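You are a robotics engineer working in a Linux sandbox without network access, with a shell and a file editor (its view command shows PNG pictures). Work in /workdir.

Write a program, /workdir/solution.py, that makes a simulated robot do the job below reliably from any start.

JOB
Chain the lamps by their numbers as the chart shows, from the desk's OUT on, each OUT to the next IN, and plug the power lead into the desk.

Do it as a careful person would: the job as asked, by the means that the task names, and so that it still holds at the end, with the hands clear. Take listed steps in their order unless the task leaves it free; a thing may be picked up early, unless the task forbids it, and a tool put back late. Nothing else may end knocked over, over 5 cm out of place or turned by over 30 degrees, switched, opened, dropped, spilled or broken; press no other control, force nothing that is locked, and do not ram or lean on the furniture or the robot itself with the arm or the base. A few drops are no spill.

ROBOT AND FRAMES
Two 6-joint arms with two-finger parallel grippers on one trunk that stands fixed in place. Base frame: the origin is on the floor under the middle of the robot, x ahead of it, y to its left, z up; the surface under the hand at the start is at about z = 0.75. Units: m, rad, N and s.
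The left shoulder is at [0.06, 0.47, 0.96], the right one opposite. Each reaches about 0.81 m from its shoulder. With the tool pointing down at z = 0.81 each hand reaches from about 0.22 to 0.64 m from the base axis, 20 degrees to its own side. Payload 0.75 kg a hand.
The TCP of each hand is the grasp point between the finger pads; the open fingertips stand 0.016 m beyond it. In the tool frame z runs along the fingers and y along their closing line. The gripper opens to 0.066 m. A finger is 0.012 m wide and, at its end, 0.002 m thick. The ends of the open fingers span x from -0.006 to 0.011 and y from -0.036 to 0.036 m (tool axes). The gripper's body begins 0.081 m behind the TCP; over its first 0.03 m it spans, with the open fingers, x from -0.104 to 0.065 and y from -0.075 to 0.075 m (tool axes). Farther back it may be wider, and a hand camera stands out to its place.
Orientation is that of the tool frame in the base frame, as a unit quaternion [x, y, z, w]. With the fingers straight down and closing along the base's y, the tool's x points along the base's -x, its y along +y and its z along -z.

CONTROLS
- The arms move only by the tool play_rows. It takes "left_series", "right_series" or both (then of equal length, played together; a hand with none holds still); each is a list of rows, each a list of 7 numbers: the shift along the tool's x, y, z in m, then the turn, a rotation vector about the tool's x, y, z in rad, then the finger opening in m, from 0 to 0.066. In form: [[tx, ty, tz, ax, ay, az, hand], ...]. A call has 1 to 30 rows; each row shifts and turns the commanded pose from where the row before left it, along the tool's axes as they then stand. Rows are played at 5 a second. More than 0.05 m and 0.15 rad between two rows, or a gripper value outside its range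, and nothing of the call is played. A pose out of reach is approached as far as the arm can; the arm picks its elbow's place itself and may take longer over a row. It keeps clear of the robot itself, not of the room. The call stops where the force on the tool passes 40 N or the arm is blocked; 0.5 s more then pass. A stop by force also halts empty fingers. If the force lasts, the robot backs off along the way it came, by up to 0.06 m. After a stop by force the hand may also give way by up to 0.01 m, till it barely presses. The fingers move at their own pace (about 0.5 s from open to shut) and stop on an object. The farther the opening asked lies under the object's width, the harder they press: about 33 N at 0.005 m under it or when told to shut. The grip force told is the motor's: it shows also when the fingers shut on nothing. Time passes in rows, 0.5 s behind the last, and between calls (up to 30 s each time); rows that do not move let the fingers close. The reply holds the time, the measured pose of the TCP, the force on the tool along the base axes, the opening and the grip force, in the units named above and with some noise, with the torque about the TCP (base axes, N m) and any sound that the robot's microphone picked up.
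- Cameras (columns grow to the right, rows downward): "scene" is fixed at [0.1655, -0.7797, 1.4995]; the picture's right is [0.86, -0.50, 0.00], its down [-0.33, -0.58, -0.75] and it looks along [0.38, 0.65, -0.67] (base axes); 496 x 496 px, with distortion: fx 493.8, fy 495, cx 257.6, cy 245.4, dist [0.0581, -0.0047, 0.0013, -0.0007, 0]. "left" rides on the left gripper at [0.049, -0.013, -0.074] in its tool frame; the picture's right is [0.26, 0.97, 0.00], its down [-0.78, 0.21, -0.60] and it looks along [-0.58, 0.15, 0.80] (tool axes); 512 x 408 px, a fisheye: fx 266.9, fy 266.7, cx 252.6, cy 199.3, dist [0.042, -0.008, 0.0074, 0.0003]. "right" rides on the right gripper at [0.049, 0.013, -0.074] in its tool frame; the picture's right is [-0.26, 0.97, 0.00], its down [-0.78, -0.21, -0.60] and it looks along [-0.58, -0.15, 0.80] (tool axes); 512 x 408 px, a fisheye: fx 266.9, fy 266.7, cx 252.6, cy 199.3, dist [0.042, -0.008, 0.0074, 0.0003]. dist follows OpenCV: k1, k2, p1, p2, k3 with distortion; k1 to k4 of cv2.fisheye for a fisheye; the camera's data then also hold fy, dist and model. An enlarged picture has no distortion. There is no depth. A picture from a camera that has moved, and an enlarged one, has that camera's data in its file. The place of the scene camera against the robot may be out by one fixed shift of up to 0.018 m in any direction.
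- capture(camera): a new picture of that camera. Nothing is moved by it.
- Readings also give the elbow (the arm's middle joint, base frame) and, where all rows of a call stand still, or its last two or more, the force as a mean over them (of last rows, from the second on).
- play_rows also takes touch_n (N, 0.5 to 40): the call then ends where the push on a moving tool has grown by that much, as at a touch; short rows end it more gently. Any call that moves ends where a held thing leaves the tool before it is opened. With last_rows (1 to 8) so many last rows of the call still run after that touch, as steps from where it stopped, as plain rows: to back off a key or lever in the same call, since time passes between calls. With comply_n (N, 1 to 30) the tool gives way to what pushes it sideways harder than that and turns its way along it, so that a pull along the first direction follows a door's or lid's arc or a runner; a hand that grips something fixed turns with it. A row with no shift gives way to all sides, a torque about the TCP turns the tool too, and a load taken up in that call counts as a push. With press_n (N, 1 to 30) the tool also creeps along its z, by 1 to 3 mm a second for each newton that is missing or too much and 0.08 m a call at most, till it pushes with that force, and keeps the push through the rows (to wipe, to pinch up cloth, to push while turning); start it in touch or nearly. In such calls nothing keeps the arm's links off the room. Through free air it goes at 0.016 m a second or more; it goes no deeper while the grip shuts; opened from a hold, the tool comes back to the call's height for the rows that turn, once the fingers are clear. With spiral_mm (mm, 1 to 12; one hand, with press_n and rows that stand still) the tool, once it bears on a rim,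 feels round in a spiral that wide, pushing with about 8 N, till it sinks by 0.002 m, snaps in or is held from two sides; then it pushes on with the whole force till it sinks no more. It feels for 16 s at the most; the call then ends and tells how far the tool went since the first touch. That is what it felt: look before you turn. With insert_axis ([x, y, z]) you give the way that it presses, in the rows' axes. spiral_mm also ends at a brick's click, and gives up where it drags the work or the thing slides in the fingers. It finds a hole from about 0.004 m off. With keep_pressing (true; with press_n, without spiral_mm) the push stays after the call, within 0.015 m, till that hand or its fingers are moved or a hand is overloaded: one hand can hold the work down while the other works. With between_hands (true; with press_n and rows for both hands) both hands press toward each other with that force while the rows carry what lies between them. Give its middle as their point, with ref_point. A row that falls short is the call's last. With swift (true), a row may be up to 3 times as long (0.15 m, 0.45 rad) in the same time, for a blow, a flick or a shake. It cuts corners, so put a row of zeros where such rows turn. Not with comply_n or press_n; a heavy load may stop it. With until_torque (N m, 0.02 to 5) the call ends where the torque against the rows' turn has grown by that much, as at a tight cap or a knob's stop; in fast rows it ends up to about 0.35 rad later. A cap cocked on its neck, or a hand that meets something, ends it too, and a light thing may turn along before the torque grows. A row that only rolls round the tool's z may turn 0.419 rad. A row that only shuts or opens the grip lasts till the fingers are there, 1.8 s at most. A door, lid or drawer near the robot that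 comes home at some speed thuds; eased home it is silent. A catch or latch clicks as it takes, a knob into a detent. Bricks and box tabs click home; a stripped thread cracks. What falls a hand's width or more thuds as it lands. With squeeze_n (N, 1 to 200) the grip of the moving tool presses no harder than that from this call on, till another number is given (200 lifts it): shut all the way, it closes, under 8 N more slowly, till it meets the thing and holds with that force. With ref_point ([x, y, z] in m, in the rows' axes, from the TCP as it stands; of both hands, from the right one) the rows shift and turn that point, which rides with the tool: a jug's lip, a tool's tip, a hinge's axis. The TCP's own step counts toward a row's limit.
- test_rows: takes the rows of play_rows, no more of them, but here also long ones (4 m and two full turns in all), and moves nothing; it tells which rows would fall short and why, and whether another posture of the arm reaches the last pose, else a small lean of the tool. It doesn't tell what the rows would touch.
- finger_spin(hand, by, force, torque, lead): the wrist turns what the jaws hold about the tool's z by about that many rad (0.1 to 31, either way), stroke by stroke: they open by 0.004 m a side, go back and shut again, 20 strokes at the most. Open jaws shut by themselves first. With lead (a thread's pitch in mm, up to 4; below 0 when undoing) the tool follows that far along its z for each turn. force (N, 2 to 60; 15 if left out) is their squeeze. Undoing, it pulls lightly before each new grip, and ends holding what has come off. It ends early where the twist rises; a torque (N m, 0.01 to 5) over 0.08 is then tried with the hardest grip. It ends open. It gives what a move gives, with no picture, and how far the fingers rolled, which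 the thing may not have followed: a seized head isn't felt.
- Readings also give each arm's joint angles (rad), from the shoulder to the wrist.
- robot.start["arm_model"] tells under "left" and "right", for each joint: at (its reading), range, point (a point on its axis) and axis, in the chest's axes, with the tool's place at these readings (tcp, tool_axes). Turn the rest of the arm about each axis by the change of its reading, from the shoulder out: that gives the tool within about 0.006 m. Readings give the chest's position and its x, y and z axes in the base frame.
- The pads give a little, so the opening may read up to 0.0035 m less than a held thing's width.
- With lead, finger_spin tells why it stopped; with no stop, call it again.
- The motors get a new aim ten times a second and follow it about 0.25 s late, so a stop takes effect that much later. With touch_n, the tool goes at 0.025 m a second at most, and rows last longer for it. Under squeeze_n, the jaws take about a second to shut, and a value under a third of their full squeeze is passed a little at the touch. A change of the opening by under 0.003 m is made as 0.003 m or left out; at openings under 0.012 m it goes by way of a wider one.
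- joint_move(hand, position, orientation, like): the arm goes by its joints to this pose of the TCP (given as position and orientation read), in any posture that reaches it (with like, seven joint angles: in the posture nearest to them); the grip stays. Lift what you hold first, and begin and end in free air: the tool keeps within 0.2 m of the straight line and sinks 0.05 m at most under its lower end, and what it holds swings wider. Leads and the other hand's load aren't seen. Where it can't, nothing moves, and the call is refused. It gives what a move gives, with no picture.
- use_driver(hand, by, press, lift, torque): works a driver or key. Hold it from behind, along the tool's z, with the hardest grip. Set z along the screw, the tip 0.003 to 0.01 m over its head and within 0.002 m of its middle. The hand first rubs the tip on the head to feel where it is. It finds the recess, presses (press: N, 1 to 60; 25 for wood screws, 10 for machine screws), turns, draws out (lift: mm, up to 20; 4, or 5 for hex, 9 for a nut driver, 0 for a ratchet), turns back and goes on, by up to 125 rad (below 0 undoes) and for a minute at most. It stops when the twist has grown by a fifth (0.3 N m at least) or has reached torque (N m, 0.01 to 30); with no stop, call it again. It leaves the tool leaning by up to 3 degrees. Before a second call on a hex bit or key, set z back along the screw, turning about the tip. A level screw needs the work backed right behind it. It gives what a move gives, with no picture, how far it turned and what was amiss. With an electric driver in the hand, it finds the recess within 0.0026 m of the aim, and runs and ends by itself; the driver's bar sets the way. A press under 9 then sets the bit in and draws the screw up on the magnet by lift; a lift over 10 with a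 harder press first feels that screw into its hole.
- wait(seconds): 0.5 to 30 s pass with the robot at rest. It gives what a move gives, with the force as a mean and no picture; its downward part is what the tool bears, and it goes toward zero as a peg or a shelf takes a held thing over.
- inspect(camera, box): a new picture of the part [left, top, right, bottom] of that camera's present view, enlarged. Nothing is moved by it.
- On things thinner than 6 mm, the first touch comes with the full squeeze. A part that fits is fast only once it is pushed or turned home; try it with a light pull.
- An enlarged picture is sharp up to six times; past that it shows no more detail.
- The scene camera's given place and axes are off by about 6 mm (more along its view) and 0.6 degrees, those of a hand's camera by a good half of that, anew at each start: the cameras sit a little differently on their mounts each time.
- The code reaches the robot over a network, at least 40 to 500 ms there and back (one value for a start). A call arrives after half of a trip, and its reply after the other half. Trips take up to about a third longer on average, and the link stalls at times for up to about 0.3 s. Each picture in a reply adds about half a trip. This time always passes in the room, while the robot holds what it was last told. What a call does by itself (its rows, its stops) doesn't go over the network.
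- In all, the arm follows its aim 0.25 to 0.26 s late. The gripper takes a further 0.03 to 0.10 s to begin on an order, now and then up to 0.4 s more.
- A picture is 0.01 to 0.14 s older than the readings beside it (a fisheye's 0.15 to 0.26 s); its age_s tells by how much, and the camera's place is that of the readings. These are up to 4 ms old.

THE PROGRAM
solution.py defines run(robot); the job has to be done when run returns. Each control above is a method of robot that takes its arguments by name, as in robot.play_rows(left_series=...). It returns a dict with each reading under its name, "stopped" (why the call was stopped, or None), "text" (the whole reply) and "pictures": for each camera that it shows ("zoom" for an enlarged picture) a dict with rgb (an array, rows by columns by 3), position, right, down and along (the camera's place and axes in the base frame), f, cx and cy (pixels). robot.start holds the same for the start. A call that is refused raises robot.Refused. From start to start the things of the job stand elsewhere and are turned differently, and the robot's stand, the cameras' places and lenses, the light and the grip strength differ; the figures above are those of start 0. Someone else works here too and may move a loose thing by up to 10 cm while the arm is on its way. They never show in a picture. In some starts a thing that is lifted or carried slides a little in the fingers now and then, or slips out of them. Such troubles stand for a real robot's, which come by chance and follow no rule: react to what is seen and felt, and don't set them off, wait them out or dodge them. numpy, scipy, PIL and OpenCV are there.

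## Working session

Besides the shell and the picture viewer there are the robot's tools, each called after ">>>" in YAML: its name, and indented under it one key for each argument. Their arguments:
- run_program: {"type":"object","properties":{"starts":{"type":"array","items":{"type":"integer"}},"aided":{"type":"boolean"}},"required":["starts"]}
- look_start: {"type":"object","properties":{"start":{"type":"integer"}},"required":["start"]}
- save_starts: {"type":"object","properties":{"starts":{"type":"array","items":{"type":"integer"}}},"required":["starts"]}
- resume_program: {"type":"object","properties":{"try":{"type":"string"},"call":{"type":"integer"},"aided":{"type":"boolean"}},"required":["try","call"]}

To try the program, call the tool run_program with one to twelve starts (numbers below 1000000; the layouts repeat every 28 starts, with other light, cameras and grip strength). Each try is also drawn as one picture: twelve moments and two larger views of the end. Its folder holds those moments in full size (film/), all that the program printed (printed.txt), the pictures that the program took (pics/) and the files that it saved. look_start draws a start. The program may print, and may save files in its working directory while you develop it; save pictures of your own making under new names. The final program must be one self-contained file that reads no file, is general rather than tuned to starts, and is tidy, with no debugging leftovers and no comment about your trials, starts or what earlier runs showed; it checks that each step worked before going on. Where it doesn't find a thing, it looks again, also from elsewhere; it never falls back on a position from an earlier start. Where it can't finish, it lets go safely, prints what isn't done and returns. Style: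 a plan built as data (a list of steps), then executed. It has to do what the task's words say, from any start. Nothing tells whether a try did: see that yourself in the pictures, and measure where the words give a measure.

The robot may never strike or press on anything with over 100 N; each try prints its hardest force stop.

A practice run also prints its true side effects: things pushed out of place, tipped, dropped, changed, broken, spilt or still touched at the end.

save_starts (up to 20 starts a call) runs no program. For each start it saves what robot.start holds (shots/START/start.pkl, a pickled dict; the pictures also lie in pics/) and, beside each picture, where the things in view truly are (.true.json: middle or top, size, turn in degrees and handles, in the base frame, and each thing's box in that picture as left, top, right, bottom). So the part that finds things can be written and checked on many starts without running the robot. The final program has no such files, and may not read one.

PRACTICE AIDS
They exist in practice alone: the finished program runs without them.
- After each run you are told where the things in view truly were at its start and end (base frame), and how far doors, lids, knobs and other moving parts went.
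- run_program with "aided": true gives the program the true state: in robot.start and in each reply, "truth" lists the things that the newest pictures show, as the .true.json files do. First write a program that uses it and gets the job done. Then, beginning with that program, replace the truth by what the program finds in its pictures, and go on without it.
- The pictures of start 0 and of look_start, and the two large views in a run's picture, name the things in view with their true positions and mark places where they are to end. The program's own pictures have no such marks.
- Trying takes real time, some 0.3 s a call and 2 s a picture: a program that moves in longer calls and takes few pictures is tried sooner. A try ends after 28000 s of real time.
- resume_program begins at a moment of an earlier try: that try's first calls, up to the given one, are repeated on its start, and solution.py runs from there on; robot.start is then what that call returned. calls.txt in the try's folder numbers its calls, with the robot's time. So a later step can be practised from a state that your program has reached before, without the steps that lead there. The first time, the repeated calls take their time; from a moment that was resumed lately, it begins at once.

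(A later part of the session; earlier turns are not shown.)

```bash
cd /workdir && ls && wc -l src/*.py dev.py && cat src/a_base.py src/b_hand.py
```

```text
ba.py
ba2.py
ba3.py
ba_init.pkl
ba_out.pkl
build.sh
dev.py
exp.py
exp2.py
exp3.py
exp_ins.py
f1.py
f2.py
k1.py
k2.py
k3.py
k4.py
k5.py
kin.py
lib0.py
m1.py
m2.py
mont.py
off.py
p1.py
pics
runs
s1.py
shots
solution.py
src
start0
t1.py
t10.py
t11.py
t12.py
t2.py
t3.py
t4.py
t5.py
t6.py
t7.py
t8.py
t9.py
v
vw.py
  254 src/a_base.py
  227 src/b_hand.py
  279 src/c_rig.py
  202 src/d_plugs.py
  135 src/e_dock.py
  311 src/f_job.py
   83 dev.py
 1491 total
"""Chain the lamps from the desk's OUT by their numbers, then plug in the power lead.

Everything is found with the hand cameras. Lamps, plugs and fingertips are located by
fitting their known outlines to edges in the pictures. The lamps also serve as the gauge
on which each arm learns how far its true pose lies from its readings.
"""
from dataclasses import dataclass, field
from itertools import product

import cv2
import numpy as np
from scipy.ndimage import gaussian_filter1d, map_coordinates
from scipy.optimize import linear_sum_assignment
from scipy.spatial.transform import Rotation

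MM = 0.001
DEG = np.pi / 180
X, Y, Z = np.eye(3)
BENCH = 0.75
WIDE_OPEN = 66 * MM


class Failure(Exception):
    """A step didn't work; the message says why."""


# ---------------------------------------------------------------- geometry

def turn(vector):
    return cv2.Rodrigues(np.asarray(vector, float))[0]


def frame(position=(0, 0, 0), rotation=np.eye(3)):
    pose = np.eye(4)
    pose[:3, :3], pose[:3, 3] = rotation, position
    return pose


def motion(six):
    """The pose of a shift and a rotation vector."""
    return frame(six[:3], turn(six[3:]))


def inverse(pose):
    return frame(-pose[:3, :3].T @ pose[:3, 3], pose[:3, :3].T)


def between(first, second):
    """Shift and rotation vector from one pose to another, in the axes of the first."""
    pose = inverse(first) @ second
    return np.r_[pose[:3, 3], Rotation.from_matrix(pose[:3, :3]).as_rotvec()]


def place(pose, points):
    return np.asarray(points) @ pose[:3, :3].T + pose[:3, 3]


def shifted(pose, shift):
    return frame(pose[:3, 3] + shift, pose[:3, :3])


def level(position, yaw=0.0):
    return frame(position, turn(Z * yaw))


def heading(pose):
    return np.arctan2(pose[1, 0], pose[0, 0])


def pointing(position, tilt, yaw=0.0):
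    """A tool pose with the fingers down, leaning ahead by tilt, turned about z by yaw."""
    return frame(position, turn(Z * yaw) @ turn(-Y * tilt) @ np.diag([-1.0, 1.0, -1.0]))


def unit_vector(vector):
    return vector / np.linalg.norm(vector, axis=-1, keepdims=True)


def corners(low, high):
    return np.array(list(product(*zip(low, high))))


def lattice(*halves, step=1.0):
    """Points of a grid round the origin; its half sizes and its step are in millimetres."""
    return np.array(list(product(*[np.arange(-half, half + step / 2, step) for half in halves]))) * MM


def pierces(eye, points, low, high):
    """Which of the lines from the eye through the points pass through a box."""
    steps = (np.array([low, high])[:, None] - eye) / (points - eye + 1e-12)
    return steps.min(axis=0).max(axis=1) < steps.max(axis=0).min(axis=1)


# ---------------------------------------------------------------- pictures

def sample(image, pixels):
    """Interpolated values of a one-channel image at pixels given as column, row."""
    return map_coordinates(image, [pixels[..., 1], pixels[..., 0]], order=1, mode="nearest")


class View:
    """A picture with the pose of its camera and of the tool that carries it."""

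    def __init__(self, picture):
        self.rgb = np.asarray(picture["rgb"], np.float32)
        self.grey = self.rgb.mean(axis=2)
        self.size = np.array(self.grey.shape[::-1])
        self.focal = np.array([picture["f"], picture.get("fy", picture["f"])])
        self.centre = np.array([picture["cx"], picture["cy"]])
        self.fisheye = np.array(picture["dist"]) if picture.get("model") == "fisheye" else None
        axes = np.column_stack([picture[name] for name in ("right", "down", "along")])
        self.pose = frame(picture["position"], Rotation.from_matrix(axes).as_matrix())
        self.joints = self.tool = self.blocked = None

    @property
    def eye(self):
        return self.pose[:3, 3]

    def project(self, points):
        local = place(inverse(self.pose), points)
        across, depth = local[..., :2], local[..., 2:]
        if self.fisheye is None:
            return across / np.maximum(depth, MM) * self.focal + self.centre
        radius = np.maximum(np.linalg.norm(across, axis=-1, keepdims=True), 1e-9)
        angle = np.arctan2(radius, depth)
        bent = angle * np.polyval(np.r_[self.fisheye[::-1], 1], angle ** 2)
        return across / radius * bent * self.focal + self.centre

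    def on_level(self, pixels, height):
        """Where the rays through these pixels meet a level plane."""
        across = (np.asarray(pixels, float) - self.centre) / self.focal
        if self.fisheye is not None:
            across = cv2.fisheye.undistortPoints(across[None], np.eye(3), self.fisheye)[0]
        rays = np.c_[across, np.ones(len(across))] @ self.pose[:3, :3].T
        return self.eye + rays * ((height - self.eye[2]) / np.minimum(rays[:, 2:], -1e-3))

    def shows(self, pixels, border=4):
        """Which pixels lie in the picture and not behind a finger."""
        inside = np.all((pixels > border) & (pixels < self.size - 1 - border), axis=-1)
        return inside & (sample(self.blocked, pixels) == 0)

    def outline(self, points):
        """Mask of the convex body that has these corners."""
        mask = np.zeros(self.grey.shape, np.uint8)
        pixels = np.clip(self.project(points), -4000, 4000)
        cv2.fillConvexPoly(mask, cv2.convexHull(np.round(pixels).astype(np.int32)), 1)
        return mask


# ---------------------------------------------------------------- fitting outlines to edges
# An outline is an array with one row for each sample: its point, the edge's direction
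# there, the direction in which the image's value is to fall, and 1 if any change will do.

def segment(start, end, falling, count, span=0.75):
    start, end = np.asarray(start, float), np.asarray(end, float)
    shares = 0.5 + np.linspace(-span, span, count)[:, None] / 2
    rest = np.r_[unit_vector(end - start), falling, 0]
    return np.c_[start + (end - start) * shares, np.tile(rest, (count, 1))]


def rectangle(centre, first, second, sign=1, count=5):
    """A rectangle with these half sides, bright inside (sign 1) or dark inside (-1)."""
    sides = ((first, second), (-first, second), (second, first), (-second, first))
    return np.vstack([segment(centre + out - along, centre + out + along,
                              sign * unit_vector(out), count) for out, along in sides])


def edge_normals(view, pose, edges):
    """Pixels of an outline's samples, their normals, and the pixels a millimetre along these."""
    pixels = view.project(place(pose, edges[:, :3]))
    tangent = view.project(place(pose, edges[:, :3] + edges[:, 3:6] * MM)) - pixels
    falling = view.project(place(pose, edges[:, :3] + edges[:, 6:9] * MM)) - pixels
    normals = unit_vector(np.c_[-tangent[:, 1], tangent[:, 0]] + 1e-12)
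    scale = np.sum(normals * falling, axis=1)
    return pixels, normals * np.sign(scale)[:, None], np.abs(scale)


def find_edges(view, image, pixels, normals, any_change, reach, least):
    """The steepest fall of the image along each normal, and whether it is a clear one."""
    extent = np.ceil(reach.max()) + 3
    offsets = np.arange(-extent, extent + 0.1, 0.5)
    lines = pixels[:, None] + normals[:, None] * offsets[:, None]

    def falls(layer):
        return -2 * gaussian_filter1d(sample(layer, lines), 1.6, axis=1, order=1)

    fall = falls(image)
    if any_change.any():
        change = np.linalg.norm([falls(view.rgb[..., layer]) for layer in range(3)], axis=0) / 1.5
        fall[any_change] = change[any_change]
    nearness = 1 - 0.3 * (offsets / reach[:, None]) ** 2
    best = np.where(np.abs(offsets) <= reach[:, None], fall * nearness, -1e3).argmax(axis=1)
    before, peak, after = (fall[np.arange(len(best)), best + step] for step in (-1, 0, 1))
    bend = np.minimum(before - 2 * peak + after, -1e-6)
    found = offsets[best] + 0.5 * np.clip(0.5 * (before - after) / bend, -1, 1)
    clear = (peak > least) & (peak >= before - 0.3) & (peak >= after - 0.3)
    return pixels + normals * found[:, None], clear


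def best_shift(view, image, pose, edges, shifts, depth=1.5 * MM, enough=50):
    """The pose, among some shifted ones, whose outline shows most contrast, and that contrast."""
    points = place(pose, edges[:, :3])[None] + shifts[:, None]
    across = edges[:, 6:9] @ pose[:3, :3].T * depth
    high, low = view.project(points - across), view.project(points + across)
    contrast = np.clip(sample(image, high) - sample(image, low), -enough, enough) / enough
    scores = np.mean(contrast * (view.shows(high) & view.shows(low)), axis=1)
    return shifted(pose, shifts[scores.argmax()]), scores.max()


@dataclass
class Fit:
    pose: np.ndarray
    agreeing: np.ndarray    # which samples lie on an edge
    visible: np.ndarray     # which samples the picture could show
    weights: np.ndarray     # the picture alone asks for weights @ between(pose, x) = target
    target: np.ndarray

    @property
    def share(self):
        return self.agreeing.sum() / max(self.visible.sum(), 1)


def fit_outline(view, image, pose, outline, spread, reaches, prior=None, least=4.0):
    """Refine a pose till outline(pose) lies on the image's edges.

    spread gives the standard deviations round the prior pose, along and about its axes;
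    reaches gives, round by round, how many millimetres off an edge is looked for.
    """
    prior = pose if prior is None else prior
    stiffness = np.diag(1 / np.asarray(spread, float))
    for reach in reaches:
        edges = outline(pose)
        pixels, normals, scale = edge_normals(view, pose, edges)
        visible = view.shows(pixels) & (scale > 0.25)
        window = np.clip(scale * reach, 1.5, 40)
        found, clear = find_edges(view, image, pixels, normals, edges[:, 9] > 0, window, least)
        noise = np.maximum(0.6, 0.2 * scale)
        for _ in range(3):
            points = edges[:, :3]
            pixels = view.project(place(pose, points))
            miss = np.sum((found - pixels) * normals, axis=1)
            slope = np.column_stack([
                np.sum((view.project(place(pose, points + axis * 1e-5)) - pixels) * normals, axis=1)
                for axis in (X, Y, Z)]) / 1e-5
            trust = (visible & clear) / (1 + (miss / (0.4 * window)) ** 2) / noise
            rows = np.c_[slope, np.cross(points, slope)] * trust[:, None]
            change = np.linalg.lstsq(np.vstack([rows, stiffness]),
                                     np.r_[miss * trust, -stiffness @ between(prior, pose)],
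                                     rcond=None)[0]
            pose = pose @ motion(change)
    basis, weights = np.linalg.qr(rows)
    agreeing = visible & clear & (np.abs(miss) < np.maximum(1.0, 0.5 * scale))
    return Fit(pose, agreeing, visible, weights, basis.T @ (miss * trust - rows @ change))


# ---------------------------------------------------------------- a hand and its arm

MOVING_JOINTS = [0, 1, 3, 4, 5, 6]
FINGER_END = 16 * MM
FINGER_SPAN = (-1.1 * MM, 9.2 * MM)     # along the tool's x, at the finger's end
FINGER_TAPER = (-0.19, 0.23, 0.34)      # growth ahead, behind and outward, up from its end
FINGER_SPLAY = 0.1                      # how its inner face draws back, up from its end
GRIPPER_HULL = np.vstack([corners((-23, -75, -111), (23, 75, -81)),        # the fingers' rail
                          corners((-104, -25, -125), (-60, 25, -108)),     # the bracket ahead
                          corners((35, -28, -95), (65, 28, -62))]) * MM    # the camera
# How far a joint's aim may lie from the joint before friction lets it move: middle, half width.
SLACK_MIDDLE = np.array([0.0, -8.0, 3.8, -2.0, -3.0, 0.0]) * 1e-3
SLACK_HALF = np.array([2.5, 14.3, 7.3, 2.5, 3.5, 2.0]) * 1e-3
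JOINT_STIFFNESS = np.array([65.0, 250.0, 350.0, 48.0, 150.0, 15.0])     # N m a radian


def finger_outline(opening):
    (ahead, behind), (lead, trail, flare) = FINGER_SPAN, FINGER_TAPER
    parts = []
    for side in (1, -1):
        front = np.array([ahead, side * opening / 2, FINGER_END])
        back = np.array([behind, side * opening / 2, FINGER_END])
        parts += [segment(front, back, -Z, 6, 0.6),
                  segment(front, front + np.array([lead, 0, -1]) * 24 * MM, side * Y, 8),
                  segment(back, back + np.array([trail, side * flare, -1]) * 24 * MM, -X, 8)]
    return np.vstack(parts)


def finger_body(opening, side, length, margin):
    """Corners of a finger's sections from its end up, grown by a margin."""
    (ahead, behind), (lead, trail, flare) = FINGER_SPAN, FINGER_TAPER
    sections = []
    for up in np.linspace(0, length, 6):
        low = (ahead + lead * up - margin, opening / 2 + FINGER_SPLAY * up - margin,
               FINGER_END - up)
        high = (behind + trail * up + margin, opening / 2 + flare * up + margin,
                FINGER_END - up + margin)
        sections.append(corners(low, high) * (1, side, 1))
    return np.vstack(sections)


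class Hand:
    """One arm. Its methods take and give true poses, as far as it has learnt them."""

    def __init__(self, robot, name):
        self.robot, self.name = robot, name
        self.side = 1 if name == "left" else -1
        start, model = robot.start, robot.start["arm_model"][name]
        chest = frame(start["chest position"], np.array(start["chest axes"]).T)
        self.rest = np.array(model["at"])[MOVING_JOINTS]
        self.limits = np.array(model["range"])[MOVING_JOINTS].T
        self.pivots = place(chest, np.array(model["point"])[MOVING_JOINTS])
        self.axes = unit_vector(np.array(model["axis"])[MOVING_JOINTS]) @ chest[:3, :3].T
        axes = Rotation.from_matrix(np.array(model["tool_axes"]).T).as_matrix()
        self.rest_pose = chest @ frame(model["tcp"], axes)
        self.camera_view = View(start["pictures"][name])
        self.given_mount = inverse(self.rest_pose) @ self.camera_view.pose
        self.mount = self.given_mount
        self.errors = np.zeros(15)      # joint offsets, tool offset, shift of the arm's foot
        self.aim = self.rest_pose       # the commanded pose
        self.drift = np.zeros(3)        # what a slow approach has learnt to add to the aim
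        self.opening = WIDE_OPEN
        self.heard_snap = False
        self.note(start)

    # -- kinematics

    def chain(self, joints):
        """The tool's pose as the motors tell it, and its Jacobian."""
        pose, axes, pivots = np.eye(4), [], []
        for axis, pivot, angle in zip(self.axes, self.pivots, joints - self.rest):
            axes.append(pose[:3, :3] @ axis)
            pivots.append(place(pose, pivot))
            rotation = turn(axis * angle)
            pose = pose @ frame(pivot - rotation @ pivot, rotation)
        pose = pose @ self.rest_pose
        return pose, np.vstack([np.cross(axes, pose[:3, 3] - pivots).T, np.transpose(axes)])

    def solve(self, pose, joints):
        """Joint angles near the given ones at which the motors tell this pose."""
        for _ in range(40):
            reached, jacobian = self.chain(joints)
            miss = (between(reached, pose).reshape(2, 3) @ reached[:3, :3].T).ravel()
            if np.abs(miss).max() < 1e-5:
                break
            change = np.linalg.solve(jacobian.T @ jacobian + 1e-5 * np.eye(6), jacobian.T @ miss)
            joints = joints + change / max(1.0, np.abs(change).max() / 0.3)
        return joints

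    def true_pose(self, joints, errors=None):
        errors = self.errors if errors is None else errors
        return shifted(self.chain(joints + errors[:6])[0] @ motion(errors[6:12]), errors[12:])

    def true_joints(self, pose, joints):
        bare = shifted(pose, -self.errors[12:]) @ inverse(motion(self.errors[6:12]))
        return self.solve(bare, joints + self.errors[:6]) - self.errors[:6]

    @property
    def pose(self):
        return self.true_pose(self.joints)

    def ease(self, pose):
        """How well the arm works at a pose: 1 freely, 0 stretched or with its wrist straight."""
        ahead, aside = pose[:2, 3] - self.pivots[0, :2]
        swing = -self.side * np.arctan2(aside, ahead)
        joints = self.true_joints(pose, np.array([swing, 0.3, 1.6, 0.0, 0.8, swing]))
        if np.abs(between(self.true_pose(joints), pose)).max() > MM:
            return -1.0
        elbow, roll, bend = joints[2:5]
        to_limits = np.min([joints - self.limits[0], self.limits[1] - joints])
        return min(1.0, (elbow - 0.4) / 0.7, (bend - 0.15) / 0.3, (1.5 - abs(roll)) / 0.4,
                   to_limits / 0.25)

    def note(self, reply):
        """Take in the readings of a reply."""
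        rotation = Rotation.from_quat(reply[f"{self.name}_orientation"]).as_matrix()
        self.joints = self.solve(frame(reply[f"{self.name}_position"], rotation),
                                 np.array(reply[f"{self.name}_joint angles"])[MOVING_JOINTS])
        self.gap = reply[f"{self.name}_finger_gap"]
        self.force = np.array(reply[f"{self.name}_contact_force"])
        self.heard_snap |= "snap" in str(reply.get("heard"))

    # -- moving

    def rows_to(self, aims, pace):
        """Rows that lead the aim along straight lines through these poses."""
        rows = []
        for aim in aims:
            whole = between(self.aim, aim)
            count = int(max(1, np.ceil(np.linalg.norm(whole[:3]) / pace),
                            np.ceil(np.linalg.norm(whole[3:]) / 0.12)))
            rows += [[*(turn(-whole[3:] * index / count) @ whole[:3] / count),
                      *(whole[3:] / count), self.opening] for index in range(count)]
            self.aim = aim
        return rows

    def play(self, rows):
        """Play rows; tells why they fell short or were stopped, or None."""
        for first in range(0, len(rows), 30):
            series = [[float(value) for value in row] for row in rows[first:first + 30]]
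            reply = self.robot.play_rows(**{f"{self.name}_series": series})
            self.note(reply)
            if reply["stopped"] or "out of reach" in reply["text"]:
                self.aim = self.chain(self.joints)[0]
                return reply["stopped"] or "out of reach"
        return None

    @staticmethod
    def lead(goal, start):
        """Joint aims that bring the joints from start to goal against their friction."""
        return goal + SLACK_MIDDLE + SLACK_HALF * np.tanh((goal - start) / 1.2e-3)

    def move(self, *poses, pace=0.04):
        """Go through the poses along straight lines."""
        aims, joints, last = [], self.joints, self.pose
        for pose in poses:
            whole = between(last, pose)
            for share in np.linspace(0.2, 1, 5):
                before, joints = joints, self.true_joints(last @ motion(whole * share), joints)
            aims.append(self.chain(self.lead(joints, before))[0])
            last = pose
        self.drift = np.zeros(3)
        stopped = self.play(self.rows_to(aims, pace))
        if stopped:
            raise Failure(f"the {self.name} arm didn't arrive ({stopped})")

    def aim_for(self, pose, force=None, point=None):
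        """The aim at which the tool rests at a pose, pushing with a force at a point."""
        goal = self.true_joints(pose, self.joints)
        if force is None:
            return shifted(self.chain(self.lead(goal, self.joints))[0], self.drift)
        start = self.true_joints(shifted(pose, -0.01 * unit_vector(force)), goal)
        torques = self.chain(goal)[1].T @ np.r_[force, np.cross(point - pose[:3, 3], force)]
        return shifted(self.chain(self.lead(goal, start) + torques / JOINT_STIFFNESS)[0], self.drift)

    def glide(self, pose, learn=0.0):
        """A slow, short step; a share of what it misses by is added to the next ones."""
        stopped = self.play(self.rows_to([self.aim_for(pose)], 6 * MM))
        if stopped:
            raise Failure(f"the {self.name} arm didn't arrive ({stopped})")
        self.drift = self.drift + learn * np.clip(pose[:3, 3] - self.pose[:3, 3], -8 * MM, 8 * MM)

    def relax(self):
        """Stop pushing, without moving."""
        self.play(self.rows_to([self.chain(self.joints + SLACK_MIDDLE)[0]], 10 * MM))

    def grip(self, opening):
        self.opening = opening
        self.play([[0, 0, 0, 0, 0, 0, opening]])

    # -- seeing

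    def look(self, point=None, half=110):
        """A whole picture, or an enlarged one of the part round a point."""
        if point is None:
            view = View(self.robot.capture(camera=self.name)["pictures"][self.name])
        else:
            self.camera_view.pose = self.pose @ self.mount
            middle = np.clip(self.camera_view.project(point), half, self.camera_view.size - half)
            box = [int(value) for value in (*(middle - half), *(middle + half))]
            view = View(self.robot.inspect(camera=self.name, box=box)["pictures"]["zoom"])
        self.joints = view.joints = self.solve(view.pose @ inverse(self.given_mount), self.joints)
        self.locate(view)
        view.blocked = self.finger_mask(view, 1) | self.finger_mask(view, -1)
        return view

    def finger_mask(self, view, side):
        return view.outline(place(view.tool, finger_body(self.gap, side, 70 * MM, 0.7 * MM)))

    def locate(self, view):
        view.tool = self.true_pose(view.joints)
        view.pose = view.tool @ self.mount

    def find_fingers(self):
        """Measure where the camera truly sits against the fingers; tells whether it worked."""
        view = self.look(place(self.pose, (4 * MM, 0, 8 * MM)), half=135)
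        view.blocked[:] = 0
        image, edges = 1.5 * np.minimum(view.rgb.max(axis=2), 110), finger_outline(self.gap)
        shifts = lattice(8, 8, 12) @ view.tool[:3, :3].T
        rough = best_shift(view, image, view.tool, edges, shifts, depth=MM)[0]
        fit = fit_outline(view, image, rough, lambda _: edges, [3 * MM] * 3 + [0.2 * DEG] * 3,
                          (1.5, 1, 0.6), prior=view.tool)
        if fit.share > 0.7:
            self.mount = inverse(fit.pose) @ view.pose
        return fit.share > 0.7
```

```bash
cd /workdir && cat src/c_rig.py
```

```text
# ---------------------------------------------------------------- the lamps and the desk
# A unit's frame stands on the bench under the middle of its front, x pointing into it.

LAMP_COUNT = 5
SOCKET_HEIGHT = 23.6 * MM
LABEL_CENTRE = np.array([19.3 * MM, 0, 50.9 * MM])
LABEL_HALF = (14.05 * MM, 18.05 * MM)
# Boxes round a unit's foot and head, and round a plug that sits in a socket.
UNIT_BLOCKS = np.array([[[0, -64, 0], [120, 64, 52]], [[33, -50, 0], [120, 50, 135]]]) * MM
PLUGGED_BLOCK = np.array([[-44, -8.5, -8], [0, 8.5, 8]]) * MM
DIGIT_SHAPES = """
    .........  .........  .........  .........  .........
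    ...+#+...  ...+++...  ...+++...  ....+++..  ..+++++..
    ..+###...  ..#####..  ..#####..  ....###..  .+####+..
    ..+###...  .+#+.##+.  .+#+.##..  ...+###..  .+#+.....
    ...+##...  .....##..  .....##..  ...#+##..  .+#+++...
    ....##...  ....+##..  ...+##+..  ..#+.##..  .+#####..
    ....##...  ...+##...  ....+##..  .+#..##..  .....+#+.
    ....##...  ..+#+....  .....+#+.  .##+###+.  ......#+.
    ....##...  ..##.....  .+#+.+#+.  ..+++##+.  .+#+.+#..
    ..#####+.  .+#####..  ..####+..  .....#+..  ..+###+..
    .........  .........  .........  .........  .........
    .........  .........  .........  .........  .........
""".split()
DIGITS = np.array([[".+#".index(cell) for cell in "".join(DIGIT_SHAPES[digit::LAMP_COUNT])]
                   for digit in range(LAMP_COUNT)])
DIGITS = unit_vector(DIGITS - DIGITS.mean(axis=1, keepdims=True))


@dataclass(eq=False)
class Socket:
    unit: "Unit" = field(repr=False)
    offset: float
    round: bool = False
    lead: str = None        # colour of the plug that sits in it

    @property
    def centre(self):
        return np.array([0, self.offset, SOCKET_HEIGHT])

    @property
    def pose(self):
        return self.unit.pose @ frame(self.centre)

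    def outline(self, count=5):
        plate = rectangle(self.centre, Y * 13.05 * MM, Z * 10 * MM, count=count)
        if self.lead:
            return plate
        if not self.round:
            return np.vstack([plate, rectangle(self.centre, Y * 6.5 * MM, Z * 4.5 * MM, -1, count)])
        angles = np.linspace(0, 2 * np.pi, 3 * count, endpoint=False)[:, None]
        out = Y * np.cos(angles) + Z * np.sin(angles)
        hole = np.c_[self.centre + out * 3.25 * MM, np.cross(X, out), -out, 0 * angles]
        return np.vstack([plate, hole])


class Unit:
    """A lamp or the desk."""

    def __init__(self, pose, is_desk=False, dc_side=1):
        self.pose, self.is_desk = pose, is_desk
        half = 35 * MM if is_desk else 28 * MM
        self.sockets = [Socket(self, side * half, is_desk and side == dc_side) for side in (1, -1)]
        self.digit_scores = np.zeros(LAMP_COUNT)
        self.lettering = np.zeros(2)

    def outline(self, _=None):
        parts = [socket.outline(8 if socket.lead else 5) for socket in self.sockets]
        if not self.is_desk:
            parts.append(rectangle(LABEL_CENTRE, X * LABEL_HALF[0], Y * LABEL_HALF[1]))
        return np.vstack(parts)

    def fit(self, view, search):
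        """The unit's outline fitted within some millimetres of its place, or None."""
        edges = self.outline()
        rough = best_shift(view, view.grey, self.pose, edges, lattice(search, search, 0))[0]
        fit = fit_outline(view, view.grey, rough, self.outline, [3 * MM] * 3 + [DEG, DEG, 3 * DEG],
                          (2.5, 1.5, 1, 0.8))
        return fit if fit.share > 0.7 and fit.agreeing.sum() >= 24 else None


def label_places(view):
    """Middles of the yellow number labels: yellow patches with print on them, amid black."""
    red, green, blue = view.rgb.transpose(2, 0, 1)
    yellow = (red > 60) & (green > 0.65 * red) & (green < 1.15 * red) & (blue < 0.55 * green)
    places = []
    for contour in cv2.findContours(yellow.astype(np.uint8), cv2.RETR_EXTERNAL,
                                    cv2.CHAIN_APPROX_NONE)[0]:
        hull = cv2.convexHull(contour)
        if cv2.contourArea(hull) < 60 or not view.shows(hull[:, 0].astype(float)).all():
            continue
        points = view.on_level(hull[:, 0], BENCH + LABEL_CENTRE[2])
        middle, sides, _ = cv2.minAreaRect((points[:, :2] / MM).astype(np.float32))
        patch = cv2.fillConvexPoly(np.zeros(yellow.shape, np.uint8), hull, 1)
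        rim = cv2.dilate(patch, np.ones((9, 9))) > cv2.dilate(patch, np.ones((5, 5)))
        amid_black = np.median(view.rgb[rim][:, 1]) < 0.55 * np.median(green[patch > 0])
        if 18 < min(sides) < 42 and 26 < max(sides) < 58 and amid_black:
            places.append(np.r_[np.array(middle) * MM, BENCH + LABEL_CENTRE[2]])
    return places


def label_print(view, pose):
    """The print on a lamp's label, upright, 12 by 9 cells, with mean 0 and length 1."""
    down, right = np.meshgrid(np.linspace(12, -12, 48), np.linspace(9, -9, 36), indexing="ij")
    pixels = view.project(place(pose, LABEL_CENTRE + np.dstack([down, right, 0 * down]) * MM))
    if not view.shows(pixels).all():
        return None
    ink = -cv2.resize(sample(view.rgb[..., 0], pixels), (9, 12), interpolation=cv2.INTER_AREA)
    return unit_vector((ink - ink.mean()).ravel())


class Rig:
    """The row of lamps with the desk, and the calibration of both arms against it."""

    ERROR_SPREAD = np.r_[[1.5 * DEG] * 3, [3 * DEG] * 3, [3 * MM] * 3, [0.7 * DEG] * 3, [3 * MM] * 3]
    PICTURE_SPREAD = np.r_[[0.5 * MM] * 3, [0.15 * DEG] * 3]

    def __init__(self, hands):
        self.hands = hands
        self.units = []
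        self.sightings = []

    @property
    def front(self):
        """The x of the row's foremost face."""
        return min(unit.pose[0, 3] for unit in self.units)

    @property
    def lamps(self):
        return [unit for unit in self.units if not unit.is_desk]

    @property
    def desk(self):
        return next((unit for unit in self.units if unit.is_desk), None)

    @property
    def sockets(self):
        return [socket for unit in self.units for socket in unit.sockets]

    def numbered_lamps(self):
        """The lamps in the order of their numbers."""
        lamps = self.lamps
        rows = linear_sum_assignment(np.array([lamp.digit_scores for lamp in lamps]).T, True)[1]
        return [lamps[row] for row in rows]

    def clearance(self, tool, opening):
        """How far the gripper at this pose stays from the units and the plugs in them."""
        fingers = [finger_body(opening, side, 50 * MM, 0) for side in (1, -1)]
        points = place(tool, np.vstack([*fingers, GRIPPER_HULL]))
        blocks = [(unit.pose, block) for unit in self.units for block in UNIT_BLOCKS]
        blocks += [(socket.pose, PLUGGED_BLOCK) for socket in self.sockets if socket.lead]
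        gaps = []
        for pose, (low, high) in blocks:
            local = place(inverse(pose), points)
            gaps.append(np.maximum(low - local, local - high).max(axis=1).min())
        return min(gaps)

    def record(self, hand, view, fits):
        """Keep what a picture told of some units, and adjust the whole to it."""
        seen = [(unit, inverse(view.pose) @ fit.pose, fit.weights / 2, fit.target / 2)
                for unit, fit in fits]
        self.sightings.append((hand, view.joints, seen))
        self.adjust()
        hand.locate(view)

    def adjust(self):
        """Least squares over the arms' errors and the units' places, by all sightings."""
        size = 15 * len(self.hands) + 3 * len(self.units)
        for _ in range(3):
            normal, pull = np.eye(size) * 1e-3, np.zeros(size)
            for index, hand in enumerate(self.hands):
                own = np.arange(15) + 15 * index
                normal[own, own] += self.ERROR_SPREAD ** -2
                pull[own] -= hand.errors * self.ERROR_SPREAD ** -2
            for sighting in self.sightings:
                rows, wanted = self.equations(*sighting, size)
                normal += rows.T @ rows
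                pull += rows.T @ wanted
            change = np.linalg.solve(normal, pull)
            for index, hand in enumerate(self.hands):
                hand.errors = hand.errors + change[15 * index:15 * index + 15]
            for unit, (x, y, yaw) in zip(self.units, change[15 * len(self.hands):].reshape(-1, 3)):
                unit.pose = unit.pose @ motion(np.array([x, y, 0, 0, 0, yaw]))

    def equations(self, hand, joints, seen, size):
        """Whitened rows that one picture adds to the adjustment."""
        tool = hand.true_pose(joints)
        effect = np.column_stack([between(tool, hand.true_pose(joints, hand.errors + change))
                                  for change in np.eye(15) * 1e-5]) / 1e-5
        rows, loose, wanted = np.zeros((6 * len(seen), size)), [], []
        for index, (unit, measured, weights, target) in enumerate(seen):
            local = inverse(unit.pose) @ tool
            rotation, origin = local[:3, :3], local[:3, 3]
            carried = -weights @ np.block([[rotation, np.cross(origin, rotation.T).T],
                                           [np.zeros((3, 3)), rotation]])
            own = 15 * self.hands.index(hand)
            its = 15 * len(self.hands) + 3 * self.units.index(unit)
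            rows[6 * index:6 * index + 6, own:own + 15] = carried @ effect
            rows[6 * index:6 * index + 6, its:its + 3] = weights[:, [0, 1, 5]]
            loose.append(carried * self.PICTURE_SPREAD)
            wanted.append(target - weights @ between(tool @ hand.mount @ measured, unit.pose))
        loose = np.vstack(loose)
        whiten = np.linalg.inv(np.linalg.cholesky(np.eye(len(loose)) + loose @ loose.T))
        return whiten @ rows, whiten @ np.concatenate(wanted)

    def sight_lamps(self, hand, view):
        """Find the lamps of a near picture by their labels; gives how many it showed."""
        fits = []
        for centre in label_places(view):
            if np.linalg.norm(centre - view.eye) > 0.27:
                continue
            lamp, pose = Unit(None), level(centre - LABEL_CENTRE)
            edges, spread = lamp.outline(), [20 * MM] * 3 + [4 * DEG] * 3
            label = edges[-20:]
            pose = fit_outline(view, view.rgb[..., 0], pose, lambda _: label, spread, (5, 3, 2)).pose
            shifts = lattice(0, 6, 6)
            rough = best_shift(view, view.grey, pose, edges[:-20], shifts)[0]
            rough = fit_outline(view, view.grey, rough, lambda _: edges[:-20], spread, (2, 1.5)).pose
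            fit = fit_outline(view, view.grey, rough, lamp.outline, spread, (3, 2, 1.5, 1, 1),
                              prior=level(pose[:3, 3]))
            if fit.share < 0.8 or fit.visible.mean() < 0.8:
                continue
            known = [unit for unit in self.units
                     if abs(unit.pose[1, 3] - fit.pose[1, 3]) < 55 * MM and not unit.is_desk]
            if known:
                lamp = known[0]
            else:
                lamp.pose = level((*fit.pose[:2, 3], BENCH))
                self.units.append(lamp)
            fits.append((lamp, fit))
            self.read(view, lamp, fit.pose)
        if fits:
            self.record(hand, view, fits)
        return len(fits)

    @staticmethod
    def read(view, lamp, pose):
        """Add up the evidence for a lamp's number and for which socket has the wider word."""
        weight = (0.15 / np.linalg.norm(pose[:3, 3] - view.eye)) ** 2
        printed = label_print(view, pose)
        if printed is not None:
            lamp.digit_scores += weight * (DIGITS @ printed)
        flanks = np.array(list(product([0], np.r_[-15:-9, 10:16], np.arange(14, 22)))) * MM
        for index, socket in enumerate(lamp.sockets):
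            pixels = view.project(place(pose, socket.centre + flanks))
            lamp.lettering[index] += weight * sample(view.grey, pixels).mean()

    def sight_desk(self, hand, view):
        """Look for the desk's pair of sockets beside the lamps; tells whether it is there."""
        lamps_y = np.array([unit.pose[1, 3] for unit in self.units])
        along = np.arange(-0.15, 0.15, 1.5 * MM) + view.eye[1]
        along = along[np.abs(along[:, None] - lamps_y).min(axis=1) > 0.1]
        if not len(along):
            return False
        shifts = np.array(list(product(np.arange(-25, 40, 1.5) * MM, along, [0])))
        found = []
        for dc_side in (1, -1):
            desk = Unit(None, True, dc_side)
            pose, score = best_shift(view, view.grey, level((self.front, 0, BENCH)),
                                     desk.outline()[::2], shifts)
            found.append((score, pose, desk))
        _, pose, desk = max(found, key=lambda entry: entry[0])
        fit = fit_outline(view, view.grey, pose, desk.outline, [4 * MM] * 3 + [1.5 * DEG] * 3,
                          (2, 1.5, 1, 1))
        if fit.share < 0.8 or fit.visible.mean() < 0.8:
            return False
        desk.pose = level((*fit.pose[:2, 3], BENCH))
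        self.units.append(desk)
        self.record(hand, view, [(desk, fit)])
        return True

    def sight_again(self, hand, view):
        """Use the known units that a picture shows clearly to refine the calibration."""
        fits = [(unit, unit.fit(view, 5)) for unit in self.units
                if np.linalg.norm(unit.pose[:3, 3] - view.eye) < 0.3]
        fits = [(unit, fit) for unit, fit in fits if fit and fit.share > 0.8]
        if fits:
            self.record(hand, view, fits)
```

```bash
cd /workdir && cat src/d_plugs.py src/e_dock.py
```

```text
# ---------------------------------------------------------------- plugs
# A plug's frame sits in the middle of its body's front, x pointing along its tip.

POWER = "black"
HUES = {"yellow": (56, 13), "orange": (29, 12), "red": (1, 14), "blue": (215, 22)}
LEAD_COLOURS = (*HUES, "white")
BENCH_COLOUR = np.array([101.0, 140.0, 122.0])
MAP_CELL = 2 * MM


def box(back, front, width, height):
    """Low and high corner of a box round the x axis, from millimetres."""
    return np.array([[back, -width / 2, -height / 2], [front, width / 2, height / 2]]) * MM


BODY = box(-31.5, 0, 17, 15.2)
BOOT = box(-44, -31, 11, 11)
LEAD_TIP = box(0, 11, 11.9, 8)
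POWER_TIP = box(0, 9, 4, 4)


def balanced(view):
    """The picture, scaled so that the bench has its usual colour."""
    red, green, blue = view.rgb.transpose(2, 0, 1)
    bench = (green > 1.17 * red) & (green > 1.02 * blue) & (blue > 0.97 * red) & (green > 45)
    if bench.mean() < 0.02:
        return view.rgb
    usual = np.median(view.rgb[bench], axis=0)
    tint = BENCH_COLOUR / usual * usual[1] / BENCH_COLOUR[1]
    lit = np.percentile(green[bench], 70) / 1.05
    return (view.rgb * tint * BENCH_COLOUR[1] / lit).astype(np.float32)


def colour_masks(view, leeway=1.0):
    """For each colour of lead, and for the bench, the pixels that have it."""
    smooth = cv2.GaussianBlur(balanced(view), (0, 0), 0.7)
    hue, saturation, value = cv2.cvtColor(smooth / 255, cv2.COLOR_RGB2HSV).transpose(2, 0, 1)

    def near(middle, half):
        return np.abs((hue - middle + 180) % 360 - 180) < half

    masks = {colour: near(middle, half * leeway) & (saturation > 0.43 / leeway) & (value > 0.2)
             for colour, (middle, half) in HUES.items()}
    masks["bench"] = near(150, 35) & (saturation > 0.16) & (value > 0.17)
    masks["white"] = (saturation < 0.22) & (value > 0.52 / leeway ** 0.5) & ~masks["bench"]
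    masks[POWER] = (value < 0.36 * leeway ** 0.5) & (saturation < 0.3) & ~masks["bench"] | (value < 0.14)
    return masks


def colour_strength(view, colour):
    """An image that is high on things of this colour and low on the bench."""
    red, green, blue = balanced(view).transpose(2, 0, 1)
    total = red + green + blue + 100
    if colour == POWER:
        return -green
    if colour == "white":
        return 0.7 * red + 400 * (red - green) / total
    if colour == "blue":
        return 400 * (blue - 0.6 * green - 0.4 * red) / total
    if colour == "yellow":
        return 300 * (red - blue) / total
    return 300 * (red - 0.5 * green - 0.5 * blue) / total


def silhouette(eye, low, high, rounding=0.0, count=6):
    """Outline of a box with rounded edges, as seen from a point of its own frame."""
    low, high = np.array(low) + rounding, np.array(high) - rounding
    parts = []
    for along in range(3):
        first, second = (along + 1) % 3, (along + 2) % 3
        for signs in product((-1, 1), repeat=2):
            start = low.copy()
            start[[first, second]] = np.where(np.array(signs) > 0, high[[first, second]],
                                              low[[first, second]])
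            facing = (eye - start)[[first, second]] * signs > 0
            if facing[0] != facing[1]:
                axis = np.eye(3)[along]
                out = unit_vector(np.cross(axis, eye - start))
                out *= np.sign(out[[first, second]] @ signs)
                start += out * rounding
                parts.append(segment(start, start + axis * (high - low), out,
                                     count * (2 if along == 0 else 1), 0.85))
    return np.vstack(parts)


@dataclass(eq=False)
class Plug:
    colour: str
    pose: np.ndarray
    quality: float = 0.0

    @property
    def tip(self):
        return POWER_TIP if self.colour == POWER else LEAD_TIP

    @property
    def middle(self):
        return place(self.pose, BODY.mean(axis=0))

    @property
    def lying(self):
        """The pose that the plug has if it lies flat where it was seen."""
        return level(self.pose[:3, 3], heading(self.pose))

    def outline(self, view, pose, with_tip=False, any_change=False):
        eye = place(inverse(pose), view.eye)
        body = silhouette(eye, *BODY, 1.7 * MM, 10)
        body = body[~pierces(eye, body[:, :3], *BOOT)]
        body[:, 9] = any_change
        if not with_tip:
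            return body
        tip = silhouette(eye, *self.tip, count=10)
        tip[:, 9] = 1
        return np.vstack([body, tip[~pierces(eye, tip[:, :3], *BODY)]])

    def refine(self, view, spread, reaches, prior=None, **outline):
        """Fit the plug's outline to a picture."""
        fit = fit_outline(view, colour_strength(view, self.colour), self.pose,
                          lambda pose: self.outline(view, pose, **outline), spread, reaches,
                          prior, least=2.5)
        self.pose, self.quality = fit.pose, fit.share

    def follow(self, view, search, spread, with_tip=False):
        """Find the plug again within some millimetres along its axes; tells whether it is there."""
        self.pose = rough = best_shift(view, colour_strength(view, self.colour), self.pose,
                                       self.outline(view, self.pose),
                                       lattice(*search) @ self.pose[:3, :3].T, depth=MM)[0]
        self.refine(view, spread, (2.5, 1.5))
        self.refine(view, spread, (1, 0.6, 0.4), rough, with_tip=with_tip, any_change=True)
        return self.quality > 0.5 and self.coloured_share(view) > 0.5

    def coloured_share(self, view):
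        """How much of the body's visible part has about the plug's colour."""
        body = view.outline(place(self.pose, corners(BODY[0] + 2 * MM, BODY[1] - 2 * MM)))
        visible = (body > 0) & (view.blocked == 0)
        return colour_masks(view, 2.0)[self.colour][visible].mean() if visible.any() else 0.0

    def hide(self, view):
        """Mark the part of a picture that the plug covers."""
        for part in (BODY, self.tip):
            grown = corners(part[0] - 0.5 * MM, part[1] + 0.5 * MM)
            view.blocked |= view.outline(place(self.pose, grown))


def plug_patterns(tip, yaw):
    """Filters for a plug seen from above: its body, what stands round it, and its tip."""
    offsets = np.arange(-20, 21) * MAP_CELL
    x, y = np.meshgrid(offsets, offsets, indexing="ij")
    ahead = x * np.cos(yaw) + y * np.sin(yaw)
    aside = np.abs(y * np.cos(yaw) - x * np.sin(yaw))
    end, side = -BODY[0, 0] / 2, BODY[1, 1]

    def patch(back, front, inner, outer):
        inside = (ahead > back) & (ahead < front) & (aside >= inner) & (aside < outer)
        return inside.astype(np.float32) / max(inside.sum(), 1)

    body = patch(-end + MM, end - MM, 0, side - MM)
    around = (0.4 * patch(-end - 20 * MM, -end - 4 * MM, 0, 2.5 * MM)
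              - 0.3 * patch(-end - 14 * MM, -end - 4 * MM, 6 * MM, side + 2 * MM)
              - 0.5 * patch(-end, end, side + 3 * MM, side + 7 * MM)
              - 0.2 * patch(end + 4 * MM, end + 11 * MM, 0, side)
              - 0.3 * patch(end + 16 * MM, end + 23 * MM, 0, 5 * MM))
    return body, around, patch(end + 3 * MM, end + 9 * MM, 0, tip[1, 1])


def find_plugs(view, colours, front):
    """The plugs of these colours that lie on the bench before the row's front."""
    xs = np.arange(view.eye[0] - 0.16, front, MAP_CELL)
    ys = np.arange(view.eye[1] - 0.26, view.eye[1] + 0.26, MAP_CELL)
    ground = np.stack(np.meshgrid(xs, ys, [BENCH + 9 * MM], indexing="ij"), axis=-1)[:, :, 0]
    pixels = view.project(ground)
    shown = view.shows(pixels).astype(np.float32)
    masks = colour_masks(view)
    covered = (1 - sample(masks["bench"].astype(np.float32), pixels)) * shown
    yaws = np.arange(-180, 180, 10) * DEG
    plugs = []
    for colour in colours:
        own = sample(masks[colour].astype(np.float32), pixels) * shown
        if cv2.blur(own, (5, 5)).max() < 0.8:
            continue
        scores = []
        for yaw in yaws:
            body, around, tip = plug_patterns(Plug(colour, None).tip, yaw)
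            filled = cv2.filter2D(own, -1, body, borderType=cv2.BORDER_CONSTANT)
            scores.append((filled + cv2.filter2D(own, -1, around, borderType=cv2.BORDER_CONSTANT)
                           + 0.2 * cv2.filter2D(covered, -1, tip, borderType=cv2.BORDER_CONSTANT))
                          * (filled > 0.65))
        best, which = np.max(scores, axis=0), np.argmax(scores, axis=0)
        for _ in range(3):
            cell = np.unravel_index(best.argmax(), best.shape)
            if best[cell] < 0.7:
                break
            middle = level((*ground[cell][:2], BENCH + BODY[1, 2]), yaws[which[cell]])
            plug = Plug(colour, middle @ frame(-BODY.mean(axis=0)))
            plug.refine(view, np.r_[5 * MM, 5 * MM, MM, 2 * DEG, 2 * DEG, 10 * DEG], (4, 2.5, 1.5))
            beyond = view.project(place(middle, lattice(6, 6, 0, step=2) + X * 38 * MM))
            if plug.quality > 0.3 and sample(masks[colour].astype(np.float32), beyond).mean() < 0.7:
                plugs.append(plug)
            local = np.abs(place(inverse(middle), ground))
            best[(local[..., 0] < 25 * MM) & (local[..., 1] < 13 * MM)] = 0
    return plugs

# ---------------------------------------------------------------- holding a plug and pushing it home

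GRASP_OPENING = 34 * MM
HELD_GAPS = (14.8 * MM, 17.5 * MM)      # what the fingers read when shut on a plug's sides
STAND_OFF = 30 * MM
LONGEST_LAG = 74 * MM                   # the arm counts as blocked when its aim leads by more
PUSHES = (8, 10, 12, 14, 16, 19, 22, 25, 28)
NUDGES = np.array([(0, 0), (0, 0), (0, 0.8), (0, -0.8), (0.8, 0), (-0.8, 0)]) * MM


def grasp_pose(tilt):
    """The tool's pose in the frame of a plug that it holds by the sides."""
    end = np.array([-17, 0, -5.2 + 5.15 * np.sin(tilt)]) * MM
    return pointing(end, tilt) @ frame((-np.mean(FINGER_SPAN), 0, -FINGER_END))


class Hold:
    """A plug in a hand."""

    def __init__(self, hand, plug):
        self.hand, self.plug = hand, plug
        self.seat = inverse(hand.pose) @ plug.pose      # the plug's pose in the tool's frame

    def tool_for(self, plug_pose):
        return plug_pose @ inverse(self.seat)

    def check(self):
        if not HELD_GAPS[0] < self.hand.gap < HELD_GAPS[1]:
            raise Failure(f"the fingers don't hold the {self.plug.colour} plug by its sides")

    def look(self, with_tip=True):
        """Measure how the plug sits in the fingers; gives the picture with the plug masked."""
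        self.check()
        view = self.hand.look(place(self.hand.pose @ self.seat, -X * 2 * MM), half=95)
        fingers = view.blocked
        view.blocked = self.hand.finger_mask(view, np.sign(self.hand.mount[1, 3]))
        self.plug.pose = view.tool @ self.seat
        spread = np.r_[1.5 * MM, MM, 1.5 * MM, 1.5 * DEG, 3 * DEG, 1.5 * DEG]
        if not self.plug.follow(view, (6, 1, 1), spread, with_tip):
            raise Failure(f"the {self.plug.colour} plug isn't seen in the fingers")
        self.seat = inverse(view.tool) @ self.plug.pose
        view.blocked = fingers
        self.plug.hide(view)
        return view


class Docking:
    """Leads a held plug into a socket, by pictures that show both."""

    def __init__(self, hold, socket):
        self.hold, self.hand, self.socket = hold, hold.hand, socket
        self.mouth = socket.pose
        self.length = hold.plug.tip[1, 0]

    @property
    def tip(self):
        """Where the plug's tip is, from the middle of the socket's mouth."""
        return place(inverse(self.mouth) @ self.hand.pose @ self.hold.seat, X * self.length)

    def tool_at(self, depth, across=(0, 0)):
        return self.hold.tool_for(self.mouth @ frame((depth - self.length, *across)))

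    def observe(self, search=3, with_tip=True):
        """Measure the plug and the socket anew; tells whether the socket was seen."""
        view = self.hold.look(with_tip)
        edges = self.socket.outline(10)
        edges[:, :3] -= self.socket.centre
        rough = best_shift(view, view.grey, self.mouth, edges,
                           lattice(search, search, 0, step=0.5), depth=0.7 * MM)[0]
        spread = np.r_[3 * MM, 3 * MM, MM if search < 5 else 2 * MM, [0.3 * DEG] * 3]
        fit = fit_outline(view, view.grey, rough, lambda _: edges, spread, (1, 0.6, 0.5))
        seen = fit.share > 0.6 and fit.agreeing.sum() >= 12
        if seen:
            self.mouth = frame(fit.pose[:3, 3], self.mouth[:3, :3])
        return seen

    def press(self, depth, across, force):
        """Lean on the plug; past the arm's longest lag the socket takes some force sideways."""
        pose = self.tool_at(depth, across)
        point = place(self.mouth, (depth - 4 * MM, *across))
        for share in np.arange(0, 0.71, 0.05):
            push = force * (self.mouth[:3, 0] - share * self.hand.side * self.mouth[:3, 1])
            aim = self.hand.aim_for(pose, push, point)
            if np.linalg.norm(between(self.hand.chain(self.hand.joints)[0], aim)[:3]) < LONGEST_LAG:
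                break
        return self.hand.play(self.hand.rows_to([aim], 6 * MM))

    def line_up(self, across):
        """Bring the tip close before the mouth, each joint moving the way it will go on."""
        for depth, learn in ((-15, 0.9), (-10, 0.6)):
            self.hand.glide(self.tool_at(depth * MM, across), learn)
        for depth in (-6, -4.5, -3.5, -3.5):
            self.hand.glide(self.tool_at(depth * MM, across), 0.5)
            self.observe()
            if np.abs(self.tip[1:] - across).max() < MM:
                break

    def enter(self, across):
        """Press lightly; tells whether the tip seems to have gone into the mouth."""
        self.hand.glide(self.tool_at(-MM, across))
        for depth, force in ((1, 2), (2, 5)):
            self.press(depth * MM, across, force)
        self.observe(search=4, with_tip=False)
        return self.tip[0] > -2 * MM and np.abs(self.tip[1:]).max() < 2 * MM

    def push_home(self):
        """Push harder and harder; tells whether the plug clicked. The unit may slide meanwhile."""
        for force in PUSHES:
            stopped = self.press(self.tip[0] + 2 * MM, self.tip[1:], force)
            if self.hand.heard_snap or stopped:
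                break
        self.hand.relax()
        depth = self.length if self.hand.heard_snap else np.clip(self.tip[0], 0, self.length / 2)
        self.mouth = self.mouth @ frame((self.tip[0] - depth, self.tip[1], 0))
        self.socket.unit.pose[:2, 3] += (self.mouth - self.socket.pose)[:2, 3]
        return self.hand.heard_snap

    def draw_back(self):
        """Take the tip straight out of the mouth and back to where the whole socket shows."""
        for _ in range(3):
            if self.tip[0] > -2 * MM:
                self.press(self.tip[0] - 4 * MM, self.tip[1:], -3)
        self.hand.glide(self.tool_at(-STAND_OFF))

    def run(self):
        self.hand.heard_snap = False
        for across in NUDGES:
            if not self.observe(search=14):
                raise Failure("the socket isn't seen past the plug")
            self.line_up(across)
            if self.enter(across) and self.push_home():
                return
            self.draw_back()
        raise Failure("the plug didn't click into the socket")
```

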